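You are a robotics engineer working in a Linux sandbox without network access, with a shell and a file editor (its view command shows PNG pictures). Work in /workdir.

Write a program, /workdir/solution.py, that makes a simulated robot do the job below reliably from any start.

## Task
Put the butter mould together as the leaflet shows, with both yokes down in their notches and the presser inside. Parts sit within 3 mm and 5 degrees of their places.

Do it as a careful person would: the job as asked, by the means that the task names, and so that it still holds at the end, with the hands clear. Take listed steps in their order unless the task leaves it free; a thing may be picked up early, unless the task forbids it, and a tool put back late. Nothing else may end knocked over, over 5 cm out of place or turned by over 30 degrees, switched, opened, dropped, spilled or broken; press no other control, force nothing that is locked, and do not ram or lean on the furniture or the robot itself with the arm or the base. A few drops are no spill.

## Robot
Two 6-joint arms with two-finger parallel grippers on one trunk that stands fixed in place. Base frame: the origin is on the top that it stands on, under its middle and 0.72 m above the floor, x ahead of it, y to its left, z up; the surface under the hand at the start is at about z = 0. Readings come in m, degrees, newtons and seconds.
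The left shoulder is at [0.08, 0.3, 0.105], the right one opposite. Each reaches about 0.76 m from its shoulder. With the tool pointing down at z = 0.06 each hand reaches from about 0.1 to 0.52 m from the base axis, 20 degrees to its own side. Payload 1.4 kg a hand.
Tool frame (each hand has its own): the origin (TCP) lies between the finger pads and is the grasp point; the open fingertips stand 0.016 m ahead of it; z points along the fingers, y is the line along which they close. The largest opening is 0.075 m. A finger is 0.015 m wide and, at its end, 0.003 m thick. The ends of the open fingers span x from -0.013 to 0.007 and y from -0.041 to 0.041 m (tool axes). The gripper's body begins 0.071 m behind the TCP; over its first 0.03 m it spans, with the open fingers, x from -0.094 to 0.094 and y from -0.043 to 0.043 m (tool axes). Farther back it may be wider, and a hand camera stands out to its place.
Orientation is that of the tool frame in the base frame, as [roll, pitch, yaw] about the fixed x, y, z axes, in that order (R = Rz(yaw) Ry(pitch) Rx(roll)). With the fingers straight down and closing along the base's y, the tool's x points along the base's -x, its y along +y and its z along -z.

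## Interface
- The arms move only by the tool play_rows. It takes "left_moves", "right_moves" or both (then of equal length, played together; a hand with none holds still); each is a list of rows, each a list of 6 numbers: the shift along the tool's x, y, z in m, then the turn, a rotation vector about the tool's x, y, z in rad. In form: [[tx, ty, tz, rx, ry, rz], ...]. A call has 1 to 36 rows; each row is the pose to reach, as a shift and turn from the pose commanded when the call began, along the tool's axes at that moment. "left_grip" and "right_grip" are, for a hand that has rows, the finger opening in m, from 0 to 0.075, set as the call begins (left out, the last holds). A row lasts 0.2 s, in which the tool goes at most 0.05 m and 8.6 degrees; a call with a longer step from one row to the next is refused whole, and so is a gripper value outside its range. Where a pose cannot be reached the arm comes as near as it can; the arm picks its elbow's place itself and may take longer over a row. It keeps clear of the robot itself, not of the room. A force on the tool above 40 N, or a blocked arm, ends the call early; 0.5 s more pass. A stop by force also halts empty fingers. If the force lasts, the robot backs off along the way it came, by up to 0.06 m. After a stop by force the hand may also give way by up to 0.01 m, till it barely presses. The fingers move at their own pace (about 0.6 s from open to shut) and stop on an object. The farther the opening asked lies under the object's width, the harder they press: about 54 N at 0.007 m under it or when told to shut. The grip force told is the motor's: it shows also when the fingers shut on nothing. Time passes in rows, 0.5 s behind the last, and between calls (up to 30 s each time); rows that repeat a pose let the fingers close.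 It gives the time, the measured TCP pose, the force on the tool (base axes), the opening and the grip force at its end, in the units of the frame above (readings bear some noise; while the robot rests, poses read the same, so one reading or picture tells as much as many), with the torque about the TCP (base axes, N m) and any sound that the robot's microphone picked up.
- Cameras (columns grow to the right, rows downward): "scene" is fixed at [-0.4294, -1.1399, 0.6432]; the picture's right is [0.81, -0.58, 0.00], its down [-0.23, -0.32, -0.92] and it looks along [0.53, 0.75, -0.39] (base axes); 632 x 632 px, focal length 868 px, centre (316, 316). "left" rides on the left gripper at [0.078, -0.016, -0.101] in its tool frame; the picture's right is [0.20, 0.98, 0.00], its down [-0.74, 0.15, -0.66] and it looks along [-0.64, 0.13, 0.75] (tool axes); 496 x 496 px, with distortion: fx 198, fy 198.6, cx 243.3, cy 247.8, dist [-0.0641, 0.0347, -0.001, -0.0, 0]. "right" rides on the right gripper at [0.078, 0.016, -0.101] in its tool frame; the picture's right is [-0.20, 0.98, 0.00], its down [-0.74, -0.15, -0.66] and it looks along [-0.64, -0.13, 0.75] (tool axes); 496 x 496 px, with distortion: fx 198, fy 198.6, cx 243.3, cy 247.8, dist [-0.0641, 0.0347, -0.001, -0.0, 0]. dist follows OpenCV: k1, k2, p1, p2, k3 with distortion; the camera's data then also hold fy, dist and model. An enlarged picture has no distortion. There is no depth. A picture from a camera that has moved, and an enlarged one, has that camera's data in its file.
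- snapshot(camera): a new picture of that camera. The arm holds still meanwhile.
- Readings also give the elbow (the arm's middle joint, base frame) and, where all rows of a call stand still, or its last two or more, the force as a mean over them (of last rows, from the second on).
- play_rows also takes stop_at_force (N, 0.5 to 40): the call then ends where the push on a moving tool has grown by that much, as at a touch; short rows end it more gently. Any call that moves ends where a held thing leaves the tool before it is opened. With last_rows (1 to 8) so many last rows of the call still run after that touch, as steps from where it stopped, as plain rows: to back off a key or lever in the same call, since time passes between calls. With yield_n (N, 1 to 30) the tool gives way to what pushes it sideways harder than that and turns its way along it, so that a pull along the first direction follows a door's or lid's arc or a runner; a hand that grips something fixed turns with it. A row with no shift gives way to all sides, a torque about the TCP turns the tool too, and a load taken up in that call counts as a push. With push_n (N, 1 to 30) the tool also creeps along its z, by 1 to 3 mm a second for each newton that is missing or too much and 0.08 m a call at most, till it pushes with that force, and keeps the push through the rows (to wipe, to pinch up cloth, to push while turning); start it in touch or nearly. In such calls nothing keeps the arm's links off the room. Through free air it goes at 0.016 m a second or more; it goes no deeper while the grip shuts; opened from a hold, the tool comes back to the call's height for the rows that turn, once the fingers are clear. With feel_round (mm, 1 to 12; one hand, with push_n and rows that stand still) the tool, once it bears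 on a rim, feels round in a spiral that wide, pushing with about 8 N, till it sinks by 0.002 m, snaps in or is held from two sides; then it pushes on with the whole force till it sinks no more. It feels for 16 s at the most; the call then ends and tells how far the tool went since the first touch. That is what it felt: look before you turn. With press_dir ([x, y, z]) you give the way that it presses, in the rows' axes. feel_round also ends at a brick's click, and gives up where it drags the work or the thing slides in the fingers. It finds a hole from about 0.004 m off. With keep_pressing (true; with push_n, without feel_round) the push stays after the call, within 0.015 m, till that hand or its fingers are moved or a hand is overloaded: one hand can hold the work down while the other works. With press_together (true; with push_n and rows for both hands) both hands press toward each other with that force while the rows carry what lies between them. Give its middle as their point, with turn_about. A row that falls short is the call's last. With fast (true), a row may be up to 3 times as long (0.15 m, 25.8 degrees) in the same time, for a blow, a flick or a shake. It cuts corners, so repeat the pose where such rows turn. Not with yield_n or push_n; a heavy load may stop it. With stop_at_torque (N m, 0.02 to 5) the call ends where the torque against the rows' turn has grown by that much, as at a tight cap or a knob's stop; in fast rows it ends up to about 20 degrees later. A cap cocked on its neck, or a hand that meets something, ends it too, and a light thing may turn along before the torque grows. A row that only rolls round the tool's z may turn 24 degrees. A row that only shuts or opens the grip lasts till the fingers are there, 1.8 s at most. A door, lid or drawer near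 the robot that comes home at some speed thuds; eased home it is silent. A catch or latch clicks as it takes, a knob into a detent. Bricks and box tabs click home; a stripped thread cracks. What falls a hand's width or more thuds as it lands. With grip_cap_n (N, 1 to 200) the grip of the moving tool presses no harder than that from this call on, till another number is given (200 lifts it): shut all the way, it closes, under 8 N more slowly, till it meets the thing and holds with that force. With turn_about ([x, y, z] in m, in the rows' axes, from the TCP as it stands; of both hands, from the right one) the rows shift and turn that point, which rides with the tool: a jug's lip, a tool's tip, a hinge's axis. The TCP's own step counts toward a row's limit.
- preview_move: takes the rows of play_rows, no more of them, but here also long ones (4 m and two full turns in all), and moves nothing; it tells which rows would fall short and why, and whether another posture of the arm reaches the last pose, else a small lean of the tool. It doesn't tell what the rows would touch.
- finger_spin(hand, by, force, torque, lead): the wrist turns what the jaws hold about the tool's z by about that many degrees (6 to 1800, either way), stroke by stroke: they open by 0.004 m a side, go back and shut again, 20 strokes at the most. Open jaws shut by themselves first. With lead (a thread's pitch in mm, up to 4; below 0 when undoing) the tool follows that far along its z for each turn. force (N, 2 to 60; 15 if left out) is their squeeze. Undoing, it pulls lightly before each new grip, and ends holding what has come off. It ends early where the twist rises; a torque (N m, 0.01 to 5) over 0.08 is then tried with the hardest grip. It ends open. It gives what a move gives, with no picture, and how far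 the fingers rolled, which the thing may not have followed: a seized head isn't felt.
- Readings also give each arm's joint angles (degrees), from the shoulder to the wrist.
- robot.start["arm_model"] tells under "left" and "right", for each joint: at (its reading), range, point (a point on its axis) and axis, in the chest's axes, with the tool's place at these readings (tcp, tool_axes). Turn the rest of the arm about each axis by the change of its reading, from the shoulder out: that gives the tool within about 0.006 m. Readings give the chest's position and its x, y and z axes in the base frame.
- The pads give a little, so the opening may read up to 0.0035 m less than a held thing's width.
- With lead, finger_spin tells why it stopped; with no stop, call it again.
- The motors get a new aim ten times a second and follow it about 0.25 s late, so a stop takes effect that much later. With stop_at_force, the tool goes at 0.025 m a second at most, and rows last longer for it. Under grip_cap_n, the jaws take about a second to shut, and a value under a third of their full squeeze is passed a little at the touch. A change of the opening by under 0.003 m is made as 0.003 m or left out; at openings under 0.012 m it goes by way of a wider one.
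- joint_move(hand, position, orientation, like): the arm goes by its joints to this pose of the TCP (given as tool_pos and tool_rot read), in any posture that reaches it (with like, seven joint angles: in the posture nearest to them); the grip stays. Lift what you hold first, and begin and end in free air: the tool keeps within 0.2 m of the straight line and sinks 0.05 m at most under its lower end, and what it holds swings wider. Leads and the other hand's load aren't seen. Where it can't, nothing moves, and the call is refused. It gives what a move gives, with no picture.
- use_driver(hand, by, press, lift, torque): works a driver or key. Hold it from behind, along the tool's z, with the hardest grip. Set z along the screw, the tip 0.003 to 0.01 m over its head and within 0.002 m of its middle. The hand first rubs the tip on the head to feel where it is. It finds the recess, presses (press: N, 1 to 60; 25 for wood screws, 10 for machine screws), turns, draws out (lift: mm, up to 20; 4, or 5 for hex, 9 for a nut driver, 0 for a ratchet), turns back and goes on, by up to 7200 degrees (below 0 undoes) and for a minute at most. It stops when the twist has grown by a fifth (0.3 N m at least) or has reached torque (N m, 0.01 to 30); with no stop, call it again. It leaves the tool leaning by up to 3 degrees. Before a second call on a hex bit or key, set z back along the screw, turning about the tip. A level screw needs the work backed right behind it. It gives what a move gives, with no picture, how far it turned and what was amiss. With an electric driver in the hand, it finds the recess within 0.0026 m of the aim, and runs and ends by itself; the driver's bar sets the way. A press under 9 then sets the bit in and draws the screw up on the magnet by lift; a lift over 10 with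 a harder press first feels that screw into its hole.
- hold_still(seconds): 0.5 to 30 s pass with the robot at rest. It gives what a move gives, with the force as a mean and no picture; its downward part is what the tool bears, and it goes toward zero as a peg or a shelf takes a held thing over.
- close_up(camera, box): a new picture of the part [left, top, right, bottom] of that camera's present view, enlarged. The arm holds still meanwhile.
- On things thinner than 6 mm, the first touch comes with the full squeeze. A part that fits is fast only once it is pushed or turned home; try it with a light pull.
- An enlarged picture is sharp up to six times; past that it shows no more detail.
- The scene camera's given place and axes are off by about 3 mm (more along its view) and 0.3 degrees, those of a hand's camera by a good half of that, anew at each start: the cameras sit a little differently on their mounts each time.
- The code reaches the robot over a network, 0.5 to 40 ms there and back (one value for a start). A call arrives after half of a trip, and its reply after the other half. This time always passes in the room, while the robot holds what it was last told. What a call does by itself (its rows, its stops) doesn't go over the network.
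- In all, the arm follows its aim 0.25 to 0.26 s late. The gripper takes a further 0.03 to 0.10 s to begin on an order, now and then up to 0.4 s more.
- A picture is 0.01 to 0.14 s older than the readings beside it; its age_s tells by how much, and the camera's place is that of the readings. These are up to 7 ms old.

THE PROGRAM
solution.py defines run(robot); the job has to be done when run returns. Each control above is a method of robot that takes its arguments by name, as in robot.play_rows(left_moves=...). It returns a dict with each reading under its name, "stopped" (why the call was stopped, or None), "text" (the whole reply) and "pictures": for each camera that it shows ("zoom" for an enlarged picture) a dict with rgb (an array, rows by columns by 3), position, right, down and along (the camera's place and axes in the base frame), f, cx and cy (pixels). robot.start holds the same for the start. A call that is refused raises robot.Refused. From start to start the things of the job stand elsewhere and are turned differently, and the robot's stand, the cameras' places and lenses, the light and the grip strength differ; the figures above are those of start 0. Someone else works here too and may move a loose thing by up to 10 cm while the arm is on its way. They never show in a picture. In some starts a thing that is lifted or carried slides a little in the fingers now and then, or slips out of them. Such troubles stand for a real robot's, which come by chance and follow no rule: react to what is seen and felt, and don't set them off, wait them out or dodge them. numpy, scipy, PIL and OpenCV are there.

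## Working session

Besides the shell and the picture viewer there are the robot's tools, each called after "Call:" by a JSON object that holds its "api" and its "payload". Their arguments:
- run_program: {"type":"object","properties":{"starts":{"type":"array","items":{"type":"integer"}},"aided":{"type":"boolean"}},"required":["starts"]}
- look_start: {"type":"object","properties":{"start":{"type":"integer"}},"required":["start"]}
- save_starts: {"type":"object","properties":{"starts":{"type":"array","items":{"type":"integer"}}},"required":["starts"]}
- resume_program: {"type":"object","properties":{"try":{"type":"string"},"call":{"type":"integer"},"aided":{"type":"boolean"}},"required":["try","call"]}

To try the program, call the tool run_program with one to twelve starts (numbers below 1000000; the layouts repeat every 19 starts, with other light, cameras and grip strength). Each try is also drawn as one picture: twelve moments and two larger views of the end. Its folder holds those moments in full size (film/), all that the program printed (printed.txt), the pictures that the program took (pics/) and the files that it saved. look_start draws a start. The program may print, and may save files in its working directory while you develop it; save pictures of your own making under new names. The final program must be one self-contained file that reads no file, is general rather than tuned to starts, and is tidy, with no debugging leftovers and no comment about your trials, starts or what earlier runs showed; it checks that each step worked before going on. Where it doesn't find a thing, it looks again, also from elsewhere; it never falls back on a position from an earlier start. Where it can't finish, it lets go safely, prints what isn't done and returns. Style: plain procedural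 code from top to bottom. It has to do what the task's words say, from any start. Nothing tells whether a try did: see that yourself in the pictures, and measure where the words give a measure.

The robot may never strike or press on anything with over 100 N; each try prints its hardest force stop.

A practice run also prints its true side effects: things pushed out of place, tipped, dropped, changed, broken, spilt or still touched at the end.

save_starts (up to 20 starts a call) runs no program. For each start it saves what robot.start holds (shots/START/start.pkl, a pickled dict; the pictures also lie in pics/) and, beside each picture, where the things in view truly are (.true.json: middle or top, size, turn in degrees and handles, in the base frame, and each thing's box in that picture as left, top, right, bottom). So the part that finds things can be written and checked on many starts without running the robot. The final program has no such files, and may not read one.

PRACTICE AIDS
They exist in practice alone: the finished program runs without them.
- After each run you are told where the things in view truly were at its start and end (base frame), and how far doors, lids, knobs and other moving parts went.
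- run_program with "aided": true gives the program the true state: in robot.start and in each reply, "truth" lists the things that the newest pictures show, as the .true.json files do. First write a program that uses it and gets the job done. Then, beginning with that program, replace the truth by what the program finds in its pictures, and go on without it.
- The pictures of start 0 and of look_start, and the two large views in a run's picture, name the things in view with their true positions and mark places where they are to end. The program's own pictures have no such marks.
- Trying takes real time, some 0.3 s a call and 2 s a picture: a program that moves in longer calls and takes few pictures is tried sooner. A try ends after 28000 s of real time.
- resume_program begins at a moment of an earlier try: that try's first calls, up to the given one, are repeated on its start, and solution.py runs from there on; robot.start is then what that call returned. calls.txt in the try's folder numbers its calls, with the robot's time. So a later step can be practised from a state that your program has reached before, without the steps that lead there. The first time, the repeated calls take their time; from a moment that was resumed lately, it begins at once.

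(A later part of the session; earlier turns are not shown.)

```bash
cd /workdir; sed -n 1,360p src/b_vision.py
```

```text
# ------------------------------------------------------------------ belief
# The belief holds the poses of the things, for each camera the offsets of its
# arm's joints and a further slack of its pose, and one covariance over all of
# these. A thing that is on a hand or on the base has its pose in that frame.

CAMERAS = HANDS + ("scene",)
SLOT = {key: np.arange(6) + 6 * i for i, key in enumerate(
    [(camera, part) for camera in CAMERAS for part in ("offset", "slack")] + list(THINGS))}


def spread(x, y, z, about_x, about_y, about_z, frame=np.eye(4)):
    """Covariance of a twist with these deviations along and about the axes of a frame."""
    deviations = np.array([x * MM, y * MM, z * MM, about_x * DEG, about_y * DEG, about_z * DEG])
    axes = np.kron(np.eye(2), frame[:3, :3])
    axes[:3, 3:] = np.cross(frame[:3, 3], frame[:3, :3].T).T
    return axes @ np.diag(deviations ** 2) @ axes.T


def lying_spread(pose, shift, yaw):
    """Covariance, in its own axes, of a thing that may shift and turn on the bench."""
    level = np.eye(4)
    level[:3, :3] = pose[:3, :3].T
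    return spread(shift, shift, 0.02 * shift, 0.02 * yaw, 0.02 * yaw, yaw, level)


SLACK = spread(2, 2, 2, 0.35, 0.35, 0.35)


def new_belief(arms):
    belief = {"pose": {}, "on": {}, "cov": np.eye(6 * len(SLOT)) * 1e-10,
              "offset": {camera: np.zeros(6) for camera in CAMERAS},
              "slack": {camera: np.zeros(6) for camera in CAMERAS}}
    for hand, arm in arms.items():
        to_joints = inv(jacobian(arm, arm["q"]))
        widen(belief, (hand, "offset"),
              to_joints @ spread(9, 9, 7, 3, 3, 3) @ to_joints.T + np.eye(6) * (0.3 * DEG) ** 2)
        widen(belief, (hand, "slack"), SLACK)
    widen(belief, ("scene", "slack"), spread(3, 3, 5, 0.3, 0.3, 0.3))
    return belief


def widen(belief, key, cov):
    belief["cov"][np.ix_(SLOT[key], SLOT[key])] += cov


def fade(belief, key, kept, cov):
    """Keep only this share of what is known of an unknown; the rest has this covariance."""
    belief["cov"][SLOT[key]] *= kept
    belief["cov"][:, SLOT[key]] *= kept
    widen(belief, key, (1 - kept ** 2) * cov)


def put(belief, name, pose, cov, on=None):
    belief["pose"][name] = pose
    belief["on"][name] = on
    fade(belief, name, 0, cov)


def corrected(belief, change):
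    belief = copy.deepcopy(belief)
    for camera, part in itertools.product(CAMERAS, ("offset", "slack")):
        belief[part][camera] += change[SLOT[camera, part]]
    for name, pose in belief["pose"].items():
        belief["pose"][name] = pose @ pose_of(change[SLOT[name]])
    return belief


def standing(belief):
    """The poses in the robot's frame of the things that no hand holds."""
    return {name: belief["pose"]["base"] @ pose if belief["on"][name] else pose
            for name, pose in belief["pose"].items() if belief["on"][name] not in HANDS}


def true_tool(belief, arm, q):
    return tool_at(arm, q + belief["offset"][arm["hand"]]) @ pose_of(belief["slack"][arm["hand"]])


def motor_joints(belief, arm, tool):
    """What the joints have to read for the tool to be truly at these poses."""
    return joints_for(arm, tool @ inv(pose_of(belief["slack"][arm["hand"]]))) - belief["offset"][arm["hand"]]


# ---------------------------------------------------------------- pictures

def camera_pose(picture):
    pose = np.eye(4)
    pose[:3, :3] = Rotation.from_matrix(np.transpose([picture[k] for k in ("right", "down", "along")])).as_matrix()
    pose[:3, 3] = picture["position"]
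    return pose


def as_tones(logs):
    return np.stack([logs.mean(-1), logs[..., 0] - logs[..., 2]], -1)


def make_view(belief, camera, picture, arms):
    """A picture with its camera, its tones against the bench, and what the robot leaves open of it."""
    colours = cv2.GaussianBlur(picture["rgb"].astype(np.float32), (0, 0), 0.7) + 12
    arm = arms.get(camera)
    view = {"camera": camera, "arms": copy.deepcopy(arms), "colours": colours, "given": camera_pose(picture),
            "f": picture["f"], "centre": np.array([picture["cx"], picture["cy"]]) - 0.5}
    hidden = np.zeros(colours.shape[:2], np.uint8)
    if arm:
        view["arms"][camera]["q"] = joints_for(arm, view["given"] @ inv(arm["mount"]))
        palm = corners([[-0.1, 0.021], [-0.058, 0.058], [-0.13, -0.066]])
        for points in fingers(arm["width"]) + [palm]:
            paint(hidden, view, moved(inv(arm["mount"]), points))
        rays = pixel_rays(view, np.indices(hidden.shape)[::-1].reshape(2, -1).T) @ arm["mount"][:3, :3].T
        hidden[(rays[:, 2] < -0.45 * rays[:, 0]).reshape(hidden.shape)] = 1
    for other in arms.values():
        if other is not arm:
            middles, radii = arm_balls(other, other["q"] + belief["offset"][other["hand"]], other["width"])
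            middles = moved(from_world(belief, view), np.vstack([middles, other["foot"][:3, 3]]))
            for middle, radius in zip(middles, [*radii, 0.06]):
                if middle[2] > 0.1:
                    cv2.circle(hidden, project(view, middle).astype(int), int(radius * view["f"] / middle[2]), 1, -1)
    view["open"] = cv2.erode(1 - hidden, np.ones((7, 7), np.uint8), borderValue=0) > 0
    tones = as_tones(np.log(colours))
    grey = view["open"] & (np.abs(tones[..., 1]) < 0.2) & (np.abs(tones[..., 0] - 4.6) < 0.5)
    view["tones"] = tones - (np.median(tones[grey], 0) if grey.sum() > 500 else np.float32([4.65, 0]))
    return view


def from_world(belief, view):
    """The pose of the robot's frame in that of the view's camera."""
    arm = view["arms"].get(view["camera"])
    if arm:
        return inv(true_tool(belief, arm, arm["q"]) @ arm["mount"])
    return inv(view["given"] @ pose_of(belief["slack"][view["camera"]]))


def project(view, points):
    return points[..., :2] / np.maximum(points[..., 2:], 0.01) * view["f"] + view["centre"]


def pixel_rays(view, pixels):
    return np.c_[(pixels - view["centre"]) / view["f"], np.ones(len(pixels))]


def paint(mask, view, points):
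    if points[:, 2].max() > 0.02:
        cv2.fillConvexPoly(mask, cv2.convexHull(project(view, points).round().astype(np.int32)), 1)


def lookup(layer, pixels):
    """Values of a layer at pixels; outside it, those of its rim."""
    column = np.clip(pixels[..., 0] + 0.5, 0, layer.shape[1] - 1).astype(int)
    row = np.clip(pixels[..., 1] + 0.5, 0, layer.shape[0] - 1).astype(int)
    return layer[row, column]


def in_camera(belief, view):
    """The poses of the known things in the camera's frame, and the direction of up."""
    world = from_world(belief, view)
    poses = {name: world @ pose for name, pose in standing(belief).items()}
    for arm in view["arms"].values():
        if arm["load"]:
            poses[arm["load"]] = world @ true_tool(belief, arm, arm["q"]) @ belief["pose"][arm["load"]]
    return poses, world[:3, 2]


def cast(poses, up, rays):
    """For rays from the camera: how far the first thing is, in ray lengths, and its tone there."""
    reach = np.full(len(rays), np.inf)
    tone = np.zeros((len(rays), 2))
    for name, pose in poses.items():
        shape = shape_of(name)
        eye = inv(pose)[:3, 3]
        pace = 1 / (rays @ pose[:3, :3] + 1e-12)
        ends = (shape["bounds"] - eye[:, None]) * pace[:, :, None]
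        near = np.flatnonzero(ends.min(2).max(1).clip(0) < ends.max(2).min(1))
        ends = (shape["boxes"] - eye[:, None]) * pace[near, None, :, None]
        entries = ends.min(3)
        entry = entries.max(2)
        entry[(entry > ends.max(3).min(2)) | (entry < 0)] = np.inf
        first = entry.argmin(1)
        hit = entry.min(1) < reach[near]
        which = near[hit]
        axis = entries[hit, first[hit]].argmax(1)
        reach[which] = entry.min(1)[hit]
        lit = (-np.sign(pace[which, axis]) * (up @ pose[:3, :3])[axis]).clip(0)
        if name == "base":
            lit *= eye[2] + reach[which] / pace[which, 2] > 0.02
        top, upright, red = shape["tone"]
        tone[which] = np.c_[upright + (top - upright) * lit, np.full(len(which), red)]
    return reach, tone


def visible_edges(belief, view, names):
    """The edge samples of these things that should show, with the step in tone across each."""
    poses, up = in_camera(belief, view)
    edges = {"name": [], "index": [], "step": [], "axis": [], "fellows": [], "own": []}
    for name in names:
        shape, pose = shape_of(name), poses[name]
        points = moved(pose, shape["points"] + 0.1 * MM * shape["outward"])
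        pixels = project(view, points)
        # The near half of what a hand holds lies before its fingers.
        own = (belief["on"][name] == view["camera"]) & (moved(belief["pose"][name], shape["points"])[:, 0] > 15 * MM)
        own &= ((pixels > 8) & (pixels < len(view["open"]) - 8)).all(1)
        index = np.flatnonzero((points[:, 2] > 0.03) & (own | lookup(view["open"], pixels)))
        index = index[cast(poses, up, points[index])[0] > 1]
        pixels, normals, _ = edge_geometry(view, pose, shape, index)
        step = np.zeros((len(index), 2))
        for shown, scene in ((True, poses), (False, {name: pose})):
            rows = lookup(view["open"], pixels) == shown
            for way in BOTH:
                step[rows] += way * cast(scene, up, pixel_rays(view, (pixels + way * 1.3 * normals)[rows]))[1]
        strong = norm(step, axis=1) > 0.25
        index = index[strong]
        edges["name"] += [name] * len(index)
        edges["index"] += list(index)
        edges["step"] += list(step[strong])
        edges["axis"] += list(shape["along"][index].argmax(1))
        edges["fellows"] += list(np.bincount(shape["edge"][index])[shape["edge"][index]])
        edges["own"] += list(own[index])
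    return {key: np.array(values) for key, values in edges.items()}


def edge_geometry(view, pose, shape, index):
    """Pixels and normals of edge samples, and how a shift of the sample moves it along the normal."""
    points = moved(pose, shape["points"][index])
    pixels = project(view, points)
    along = project(view, points + MM * shape["along"][index] @ pose[:3, :3].T) - pixels
    normals = along[:, ::-1] * [1, -1] / (norm(along, axis=1, keepdims=True) + 1e-9)
    depth = np.maximum(points[:, 2:], 0.01)
    return pixels, normals, np.c_[normals, -(normals * points[:, :2] / depth).sum(1)] * view["f"] / depth


def linearise(belief, view, edges):
    """Pixels and normals of the edges, and their motion along the normals with each unknown."""
    poses, _ = in_camera(belief, view)
    count, camera = len(edges["name"]), view["camera"]
    carrier = inv(view["arms"][camera]["mount"]) if camera in HANDS else np.eye(4)
    pixels, normals, slope = np.zeros((count, 2)), np.zeros((count, 2)), np.zeros((count, 6 * len(SLOT)))
    for name in np.unique(edges["name"]):
        rows = np.flatnonzero(edges["name"] == name)
        shape, pose, index = shape_of(name), poses[name], edges["index"][rows]
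        pixels[rows], normals[rows], pull = edge_geometry(view, pose, shape, index)
        movers = [(name, pose, 1), ((camera, "slack"), carrier, -1)]
        on = belief["on"][name]
        if on:
            movers.append(((on, "slack") if on in HANDS else on, pose @ inv(belief["pose"][name]), 1))
        for key, frame, sign in movers:
            along = sign * pull @ frame[:3, :3]
            lever = moved(inv(frame) @ pose, shape["points"][index])
            slope[np.ix_(rows, SLOT[key])] += np.c_[along, np.cross(lever, along)]
    for hand, arm in view["arms"].items():
        slope[:, SLOT[hand, "offset"]] = slope[:, SLOT[hand, "slack"]] @ jacobian(arm, arm["q"])
    return pixels, normals, slope


def profiles(view, edges, pixels, normals, reach):
    """Along each normal, every half pixel within reach: the gradient in the expected direction."""
    offsets = np.arange(-2 * reach - 1, 2 * reach + 2) / 2
    line = pixels[:, None] + offsets[:, None] * normals[:, None]
    colours = 0
    for aside in (-1.2, 0, 1.2):
        spots = (line + aside * (normals[:, ::-1] * [1, -1])[:, None]).astype(np.float32)
        colours += cv2.remap(view["colours"], spots, None, cv2.INTER_CUBIC, borderMode=cv2.BORDER_REPLICATE)
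    # A logarithm would shift an edge toward its dark side, so short profiles are only scaled.
    tones = as_tones(np.log(colours.clip(1)) if reach > 5 else colours / colours.mean(1, keepdims=True))
    direction = edges["step"] * [0.7, 1]
    direction /= norm(direction, axis=1, keepdims=True)
    shown = lookup(view["open"], line[:, 1:-1]) | edges["own"][:, None]
    return ((tones[:, 2:] - tones[:, :-2]) * direction[:, None]).sum(2) * shown


def ridges(gradient):
    return (gradient > 0.02) & (gradient >= maximum_filter1d(gradient, 5, axis=1))


def rough_change(belief, view, edges, rows, unknowns, rng):
    """Search some unknowns, within their covariance, for the change that best lays these edges on the picture's."""
    change = np.zeros(6 * len(SLOT))
    if len(rows) < 25:
        return change
    rows = rng.permutation(rows)[:350]
    edges = {key: values[rows] for key, values in edges.items()}
    pixels, normals, slope = linearise(belief, view, edges)
    root = np.linalg.cholesky(belief["cov"][np.ix_(unknowns, unknowns)] + 1e-12 * np.eye(len(unknowns)))
    slope = slope[:, unknowns] @ root
    doubt = np.percentile(norm(slope, axis=1), 80)
    if doubt < 0.8:
        return change
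    reach = int(min(4 * doubt + 4, 70))
    gradient = profiles(view, edges, pixels, normals, reach)
    marks = ridges(gradient) * (gradient / 0.07).clip(0, 1)
    marks[:, [0, -1]] = 0
    tries = rng.normal(size=(2500, len(unknowns))) * 1.2
    tries[0] = 0
    for scatter in (0.45, 0.28, 0.17, 0.1, 0.06, 0.04):
        blur = 2 * max(0.7, 0.8 * scatter * doubt)
        worth = (gaussian_filter1d(marks, blur, axis=1) * blur * 2.5).clip(0, 1).astype(np.float32)
        bins = (2 * (tries @ slope.T + reach) + 0.5).clip(0, 4 * reach).astype(int)
        score = worth[np.arange(len(rows)), bins].mean(1) - 1.4 * (tries ** 2).sum(1) / len(rows)
        best = tries[np.argsort(-score)[:30]]
        tries = np.vstack([best, np.zeros(len(unknowns)),
                           np.repeat(best, 25, 0) + scatter * rng.normal(size=(750, len(unknowns)))])
    change[unknowns] = root @ best[0]
    return change


def nearest_ridges(view, edges, pixels, normals, reach):
    """How far along its normal each edge lies in the picture, and how clearly it shows."""
    gradient = profiles(view, edges, pixels, normals, reach + 1)
    offsets = np.arange(-2 * reach - 2, 2 * reach + 3) / 2
    worth = ridges(gradient) * gradient.clip(0, 0.15) * np.exp(-(offsets / reach) ** 2)
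    peak = worth[:, 1:-1].argmax(1) + 1
    before, top, after = (gradient[np.arange(len(peak)), peak + i] for i in (-1, 0, 1))
    fine = (0.25 * (before - after) / np.minimum(before - 2 * top + after, -1e-6)).clip(-0.5, 0.5)
    return offsets[peak] + fine, (top / 0.06).clip(0, 1) * (worth[:, 1:-1].max(1) > 0)


def share_found(found, axes):
    """The share of a thing's edges that were found; less if those of one direction are mostly missing."""
    by_axis = [found[axes == axis].mean() + 0.3 for axis in range(3) if (axes == axis).sum() >= 20]
    return min([found.sum() / max(len(found), 1)] + by_axis)


def match(prior, view, names, rng, guess=0):
    """The belief after matching these things to the view, and for each: edges in view, and the share found.

    The search begins with the offsets of the camera's arm changed by guess.
    """
    nothing = copy.deepcopy(prior), {name: (0, 0.0) for name in names}
    unknowns = np.r_[SLOT[view["camera"], "offset"], SLOT[view["camera"], "slack"]]
    change = np.zeros(6 * len(SLOT))
    change[unknowns[:6]] = guess
    edges = visible_edges(corrected(prior, change), view, names)
    if len(edges["name"]) < 10:
        return nothing
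    rows = np.flatnonzero([prior["on"][name] not in HANDS for name in edges["name"]])
    change += rough_change(corrected(prior, change), view, edges, rows, unknowns, rng)
    edges = visible_edges(corrected(prior, change), view, names)
    for name in sorted(names):
        rows = np.flatnonzero([name in (other, prior["on"][other]) for other in edges["name"]])
        on = prior["on"][name]
        unknowns = np.r_[SLOT[name], SLOT[on, "slack"]] if on in HANDS and on != view["camera"] else SLOT[name]
        change += rough_change(corrected(prior, change), view, edges, rows, unknowns, rng)

    stiffness = inv(prior["cov"])
    for step, reach in enumerate((4, 3, 3, 2, 2, 2, 2)):
        belief = corrected(prior, change)
        if step in (0, 3):
            edges = visible_edges(belief, view, names)
            if len(edges["name"]) < 10:
                return nothing
        pixels, normals, slope = linearise(belief, view, edges)
        offset, clear = nearest_ridges(view, edges, pixels, normals, reach)
        # The samples of one edge share most of their error. The bevels of a part
        # close to the lens, and the leaflet's print, pass for their edges.
        blur = np.where(edges["own"], 2, 1) * np.where(edges["name"] == "leaflet", 2.2, 1)
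        weight = clear / (1 + (3.5 * offset / reach) ** 2) / (0.4 + 0.1 * edges["fellows"]) / blur ** 4
        total = stiffness + slope.T @ (slope * weight[:, None])
        change += np.linalg.solve(total, slope.T @ (weight * offset) - stiffness @ change)
    belief = corrected(prior, change)
    belief["cov"] = (inv(total) + inv(total).T) / 2
    found = (np.abs(offset) < np.where(edges["own"], 1.7, 1)) & (clear > 0.5)
```

```bash
cd /workdir; sed -n 361,700p src/b_vision.py
```

```text
    each = {name: edges["name"] == name for name in names}
    return belief, {name: (rows.sum(), share_found(found[rows], edges["axis"][rows])) for name, rows in each.items()}


def group_of(belief, name):
    """The things that go together under this name, with their poses in its frame."""
    return {name: np.eye(4), **{other: pose for other, pose in belief["pose"].items() if belief["on"][other] == name}}


def tally(seen, names):
    """How many edge samples of these things are in view, and the share of them found."""
    count = sum(seen[name][0] for name in names)
    return count, sum(seen[name][0] * seen[name][1] for name in names) / max(count, 1)


def loosened(belief, names, slid=0):
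    """The belief with room for these things to have been pushed, or to have slid about so many mm in the fingers."""
    belief = copy.deepcopy(belief)
    for name in names:
        pose = belief["pose"][name]
        if belief["on"][name]:
            belief["pose"][name] = pose = pose @ at(z=-slid)
            widen(belief, name, spread(5, 0, 5, 0, 7, 0, inv(pose)))
        else:
            widen(belief, name, lying_spread(pose, 10, 6) + spread(0, 0, 0, 4 * (kind_of(name) in ("side", "end")), 0, 0))
    return belief


def best_match(state, view, names):
    """The best of several matches. The camera of an arm whose errors are not yet known gets more of them."""
    prior, camera, rng = state["belief"], view["camera"], state["rng"]
    slot = SLOT[camera, "offset"]
    attempts, enough = (3, 0.7) if camera in state["trusted"] else (12, 0.85)
    best, best_share, guess = None, -1, 0
    for attempt in range(attempts):
        belief, seen = match(prior, view, names, rng, guess)
        count, share = tally(seen, set(names) - {"leaflet"})
        if share > best_share:
            best, best_share = (belief, seen), share
        if best_share > enough or count == 0:
            break
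        if attempt % 2:
            guess = 0.7 * rng.multivariate_normal(np.zeros(6), prior["cov"][np.ix_(slot, slot)])
        else:
            guess = best[0]["offset"][camera] - prior["offset"][camera]
    return best


def update(state, view):
    """Take a view into the belief, and note in it which things it confirms and which it contradicts."""
    prior, camera = state["belief"], view["camera"]
    names = [name for name in prior["pose"] if name != "leaflet" or not state["surveyed"]]

    def share(seen, name):
        return tally(seen, group_of(prior, name))[1]

    def below(limit, count):
        return [name for name in names if tally(seen, group_of(prior, name))[0] >= count and share(seen, name) < limit]

    belief, seen = best_match(state, view, names)
    count, overall = tally(seen, set(names) - {"leaflet"})
    if count > 200 and overall > 0.8:
        state["trusted"].add(camera)
    if camera not in state["trusted"]:
        view.update(seen=seen, confirms=set(), denies=set())
        return
    unchanged = prior
    for slid in (0, 9, 18, 27):
        doubtful = [name for name in below(0.6 if slid else 0.7, 35) if name not in FIXED
                    and (prior["on"][name] in HANDS or prior["on"][name] is None and not slid)]
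        if doubtful:
            again = match(loosened(unchanged, doubtful, slid), view, names, state["rng"])[1]
            shifted = [name for name in doubtful if again[name][0] >= 25 and share(again, name) > max(
                share(seen, name) + 0.15, 0.5 if prior["on"][name] and not slid else 0.7)]
            if shifted:
                prior = loosened(unchanged, shifted, slid)
                belief, seen = match(prior, view, names, state["rng"])
    astray = {member for name in below(0.5, 20) for member in group_of(prior, name)}
    if astray:
        belief, again = match(prior, view, [name for name in names if name not in astray], state["rng"])
        seen.update(again)
    state["belief"] = belief
    view.update(seen=seen, confirms={name for name in names if name not in astray and seen[name][0] >= 25},
                denies={name for name in astray if seen[name][0] >= 40})


# ------------------------------------------------------------------ search

def outline_pairs(group, rest, face, margin):
    """Points just inside and just outside the faces of a resting group that look this way, and their tones."""
    inner, outer, tones = [], [], []
    for member, pose in group.items():
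        shape, pose = shape_of(member), rest @ pose
        points, outward = moved(pose, shape["points"]), shape["outward"] @ pose[:3, :3].T
        rim = (points @ face > (points @ face).max() - 3 * MM) & (outward @ face > 0.5)
        for along in shape["along"].T:
            index = np.flatnonzero(rim & (along > 0))
            index = index[np.linspace(0, len(index) - 1, min(len(index), 14)).astype(int)]
            flat = (outward[index] - face) * margin
            inner += list(points[index] - flat)
            outer += list(points[index] + flat)
            tones += [shape["tone"][::2]] * len(index)
    return np.array(inner), np.array(outer), np.array(tones)


def explained(belief, view, but=()):
    """The pixels that known things cover."""
    mask = np.zeros(view["open"].shape, np.uint8)
    for name, pose in in_camera(belief, view)[0].items():
        if name not in but:
            for box in shape_of(name)["boxes"]:
                paint(mask, view, moved(pose, corners(box)))
    return mask > 0


def likely_poses(belief, view, group, rest):
    """The poses on the bench at which the view best shows the outline of a resting group of things."""
    world = from_world(belief, view)
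    free = view["open"] & ~explained(belief, view, group)
    layers = np.dstack([cv2.GaussianBlur(view["tones"], (0, 0), 0.8), free]).astype(np.float32)
    if "leaflet" in group:
        inner, outer, tones = outline_pairs(group, rest, rest[:3, 2], 9 * MM)
        spots, yaws = corners([np.arange(0.36, 0.7, 0.01), np.arange(-0.7, 0.7, 0.01), [0]]), np.arange(-36, 37, 3)
    else:
        inner, outer, tones = outline_pairs(group, rest, np.eye(3)[2], 3.5 * MM)
        spots, yaws = corners([np.arange(0.04, 0.66, 0.005), np.arange(-0.8, 0.8, 0.005), [0]]), np.arange(-88, 89, 4)
        middle = lookup(layers, project(view, moved(world, spots + [0, 0, inner[:, 2].min()])))
        spots = spots[(middle[:, 1] > 0.25) & (middle[:, 2] > 0)][:30000]
    if len(spots) == 0:
        return []
    origins = moved(world, spots).astype(np.float32)[:, None]
    score = np.zeros((len(yaws), len(spots)))
    for i, yaw in enumerate(yaws):
        axes = (world @ turn(z=yaw))[:3, :3].T
        a, b = (cv2.remap(layers, project(view, origins + points @ axes).astype(np.float32), None, cv2.INTER_NEAREST)
                for points in (inner, outer))
        suits = (np.abs(a[..., 0] - tones[:, 0]) < 0.55) & (np.abs(a[..., 1] - tones[:, 1]) < 0.35) & (a[..., 2] > 0)
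        score[i] = (suits * ((a - b)[..., :2].max(2) / 0.2).clip(0, 1)).mean(1)
    poses = []
    while len(poses) < 4 and score.max() > 0.3:
        i, j = np.unravel_index(score.argmax(), score.shape)
        poses.append(at(*spots[j] / MM) @ turn(z=yaws[i]) @ rest)
        score[np.ix_(np.abs((yaws - yaws[i] + 90) % 180 - 90) < 20, norm(spots - spots[j], axis=1) < 0.018)] = 0
    return poses


def tone_share(belief, view, name, box):
    """The share of what should show of a thing, within a box in its frame, that has about its tone in the view."""
    poses, up = in_camera(belief, view)
    rays = moved(poses[name], np.random.default_rng(0).uniform(*box.T, size=(400, 3)))
    reach, tone = cast(poses, up, rays)
    mine = np.isfinite(reach) & (cast({name: poses[name]}, up, rays)[0] <= reach) & lookup(view["open"], project(view, rays))
    error = np.abs(lookup(view["tones"], project(view, rays[mine])) - tone[mine])
    return (error < [0.6, 0.35]).all(1).sum() / max(mine.sum(), 40)


def fringe_share(belief, view, names):
    """The share of the pixels right around these things that show wood which is not accounted for."""
    near, known = (cv2.dilate(explained(belief, view, but).astype(np.uint8), np.ones((size, size))) > 0
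                   for but, size in ((set(THINGS) - set(names), 13), ((), 5)))
    return (near & ~known & view["open"] & (view["tones"][..., 1] > 0.35)).sum() / max((near & ~known).sum(), 1)


def search_upright(state, view, name):
    """Seek an upright thing all over a view, and take it into the belief if it is there."""
    best, best_share = None, 0.55 if name == "leaflet" else 0.68
    rest = LEAFLET_LEAN if name == "leaflet" else levelled(state["belief"]["pose"].get(name, np.eye(4)), 0)
    group = {**group_of(state["belief"], name), **IN_RACK.get(name, {})}
    for pose in likely_poses(state["belief"], view, group, at(*-rest[:3, 3] / MM) @ rest):
        trial = copy.deepcopy(state["belief"])
        for member, local in group.items():
            if trial["on"].get(member) != "base":
                put(trial, member, pose @ local, lying_spread(pose @ local, 10, 3))
        trial, seen = match(trial, view, list(group), state["rng"])
        count, share = tally(seen, group)
        expected = sum(len(shape_of(member)["points"]) for member in group)
        if (share > best_share and count > 0.2 * expected and fringe_share(trial, view, group) < 0.2
                and tone_share(trial, view, name, shape_of(name)["bounds"]) > 0.65):
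            best, best_share = trial, share
    if best:
        state["belief"] = best
    return best is not None


def forget(belief, name):
    for member in [*group_of(belief, name), *IN_RACK.get(name, {})]:
        belief["pose"].pop(member, None)
        belief["on"].pop(member, None)


def relief_cells(points):
    return (points[..., :2] + [0, 0.85]) / (2 * MM)


def relief(belief):
    """A map of how high the known things stand over the bench."""
    heights = np.zeros((850, 330), np.float32)
    for name, pose in standing(belief).items():
        for box in shape_of(name)["boxes"] if name != "leaflet" else ():
            points = moved(pose, corners(box))
            outline = cv2.convexHull(relief_cells(points).round().astype(np.int32))
            heights = np.maximum(heights, cv2.fillConvexPoly(heights * 0, outline, points[:, 2].max()))
    return cv2.erode(heights, np.ones((3, 3)))


def rested(shape, poses, heights):
    """Poses raised or lowered to touch what is under them. They may sink as deep as the slot of a rack."""
    points = moved(poses, shape["faces"][0, :200])
    rise = (lookup(heights, relief_cells(points)) - points[..., 2]).max(1)
    poses[:, 2, 3] += np.maximum(np.clip(0, rise - 11 * MM, rise + MM), -moved(poses, shape["skin"])[..., 2].min(1))
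    return poses


def misfit(tones, expected):
    return (((tones - expected) / np.float32([0.35, 0.17])) ** 2).sum(-1)


def add_backdrop(belief, view):
    """Note for each pixel of a view what the known things put there: how badly they explain it, its depth and its spot."""
    view["world"] = from_world(belief, view)
    camera = inv(view["world"])
    rays = pixel_rays(view, np.indices(view["open"].shape)[::-1].reshape(2, -1).T)
    depth, expected = cast(*in_camera(belief, view), rays)
    tones = view["tones"].reshape(-1, 2)
    bench = np.isinf(depth)
    expected[bench, 0] = tones[bench, 0]
    depth[bench] = -camera[2, 3] / (rays[bench] @ camera[2, :3]).clip(None, -0.01)
    view["spots"] = moved(camera, rays * depth[:, None]).reshape(*view["open"].shape, 3)
    shown = view["open"].ravel() & (expected[:, 1] != SHAPES["leaflet"]["tone"][2]) & (view["spots"][..., 0].ravel() < 0.62)
    layers = np.c_[tones, misfit(tones, expected).clip(0, 4), depth * shown]
    view["backdrop"] = np.float32(layers.reshape(*view["open"].shape, 4))


def cover(shape, poses, view, count=400):
    """How much better a part at each of these poses explains a view than its backdrop does."""
    top, upright, red = shape["tone"]
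    points, normals = shape["faces"][:, :count]
    bright = upright + (top - upright) * (poses[:, 2, :3] @ normals.T).clip(0)
    poses = np.float32(view["world"] @ poses)
    points, normals = moved(poses, points), normals @ poses[:, :3, :3].swapaxes(1, 2)
    facing = (-(normals * points).sum(2) / norm(points, axis=2)).clip(0)
    seen = cv2.remap(view["backdrop"], np.float32(project(view, points)), None, cv2.INTER_NEAREST)
    gain = seen[..., 2] - misfit(seen[..., :2], np.dstack([bright, np.full_like(bright, red)])).clip(0, 6)
    return (gain * facing * (points[..., 2] < seen[..., 3] + 5 * MM)).mean(1)


def tumbled_poses(shape, view, heights, near, rng):
    """The poses near a spot, lying or leaning in any way, in which a part best covers what a view leaves unexplained."""
    top, upright, red = shape["tone"]
    _, _, unexplained, depth = view["backdrop"].transpose(2, 0, 1)
    likely = (unexplained - misfit(view["tones"], [(top + upright) / 2, red]) > 1.5) & (depth > 0)
    likely &= norm((view["spots"] - near)[..., :2], axis=2) < 0.3
    spots = view["spots"][cv2.erode(likely.astype(np.uint8), np.ones((3, 3))) > 0]
    if len(spots) < 60:
        return []
    count, children = 6000, 30
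    askew = pose_of(np.c_[np.zeros((count, 3)), rng.normal(size=(count, 3)) * 14 * DEG])
    askew[:, :3, :3] @= rng.choice(Rotation.create_group("O").as_matrix(), count)
    poses = spin(2, rng.uniform(0, 2 * np.pi, count)) @ askew
    poses[:, :2, 3] = rng.choice(spots, count)[:, :2] + rng.normal(size=(count, 2)) * 12 * MM
    poses = rested(shape, poses @ inv(shape["middle"]), heights)
    poses = poses[np.argsort(-cover(shape, poses, view, 120))[:40]]
    for scatter in (14, 12, 10, 8, 6, 5, 4, 3, 2, 2):
        size = len(poses) * children, 6
        steps = rng.normal(size=size) * (rng.random(size) < 0.6) * scatter * ([MM] * 3 + [DEG] * 3)
        steps[::children] = 0
        poses = np.repeat(poses, children, 0) @ shape["middle"] @ pose_of(steps) @ inv(shape["middle"])
        score = cover(shape, rested(shape, poses, heights), view)
        best = score.reshape(-1, children).argmax(1) + np.arange(0, len(poses), children)
        best = best[np.argsort(-score[best])[:len(best) * 7 // 8]]
        poses = poses[best]
    return list(poses[score[best] > 0.3][:5])


def matched_at(belief, view, name, pose, rng):
    """The belief with a part matched to a view from about this pose, the edges in view and the share of them found."""
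    middle = shape_of(name)["middle"]
    for _ in range(2):
        trial = copy.deepcopy(belief)
        put(trial, name, pose, spread(7, 7, 7, 7, 7, 7, middle))
        trial, seen = match(trial, view, [name], rng)
        pose = trial["pose"][name]
    resting = squared(name, pose)
    if norm(twist_of(inv(resting @ middle) @ pose @ middle) / ([8 * MM] * 3 + [9 * DEG] * 3)) < 1:
        square = copy.deepcopy(belief)
        put(square, name, resting, lying_spread(resting, 8, 4))
        square, again = match(square, view, [name], rng)
        if again[name][1] > seen[name][1] - 0.06:
            return square, *again[name]
    return trial, *seen[name]


def search_tumbled(state, view, name, least=0.8):
    """Seek a part, however it lies, and take it into the belief if more than this share of its edges shows.

    Where something only resembles it, that is noted as the place to look at next.
    """
    shape, rng = shape_of(name), state["rng"]
    belief = copy.deepcopy(state["belief"])
    forget(belief, name)
    add_backdrop(belief, view)
    poses = tumbled_poses(shape, view, relief(belief), state["near"][name], rng)
    best, best_worth = None, 0
    for pose in poses + [alike for pose in poses for alike in look_alikes(name, pose)]:
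        trial, count, share = matched_at(belief, view, name, pose, rng)
        shown, covered = count / len(shape["points"]), cover(shape, trial["pose"][name][None], view)[0]
        worth = shown * (share - 0.65) + 0.2 * covered
        if share > least and shown > 0.25 and covered > 0.45 and worth > best_worth:
            best, best_worth = trial, worth
    if best is None:
        state["near"][name] = (poses[0] @ shape["middle"])[:3, 3] if poses else state["near"][name]
        return False
    # An end is the same upside down. Its top is taken to be the edge that is best reached.
    pose = best["pose"][name]
    if kind_of(name) == "end" and pose[:3, 2] @ [-0.5, 0, 1] < 0:
        put(best, name, pose @ at(z=75) @ turn(x=180), spread(3, 3, 3, 3, 3, 3, shape["middle"]))
    state["belief"] = best
    return True
```

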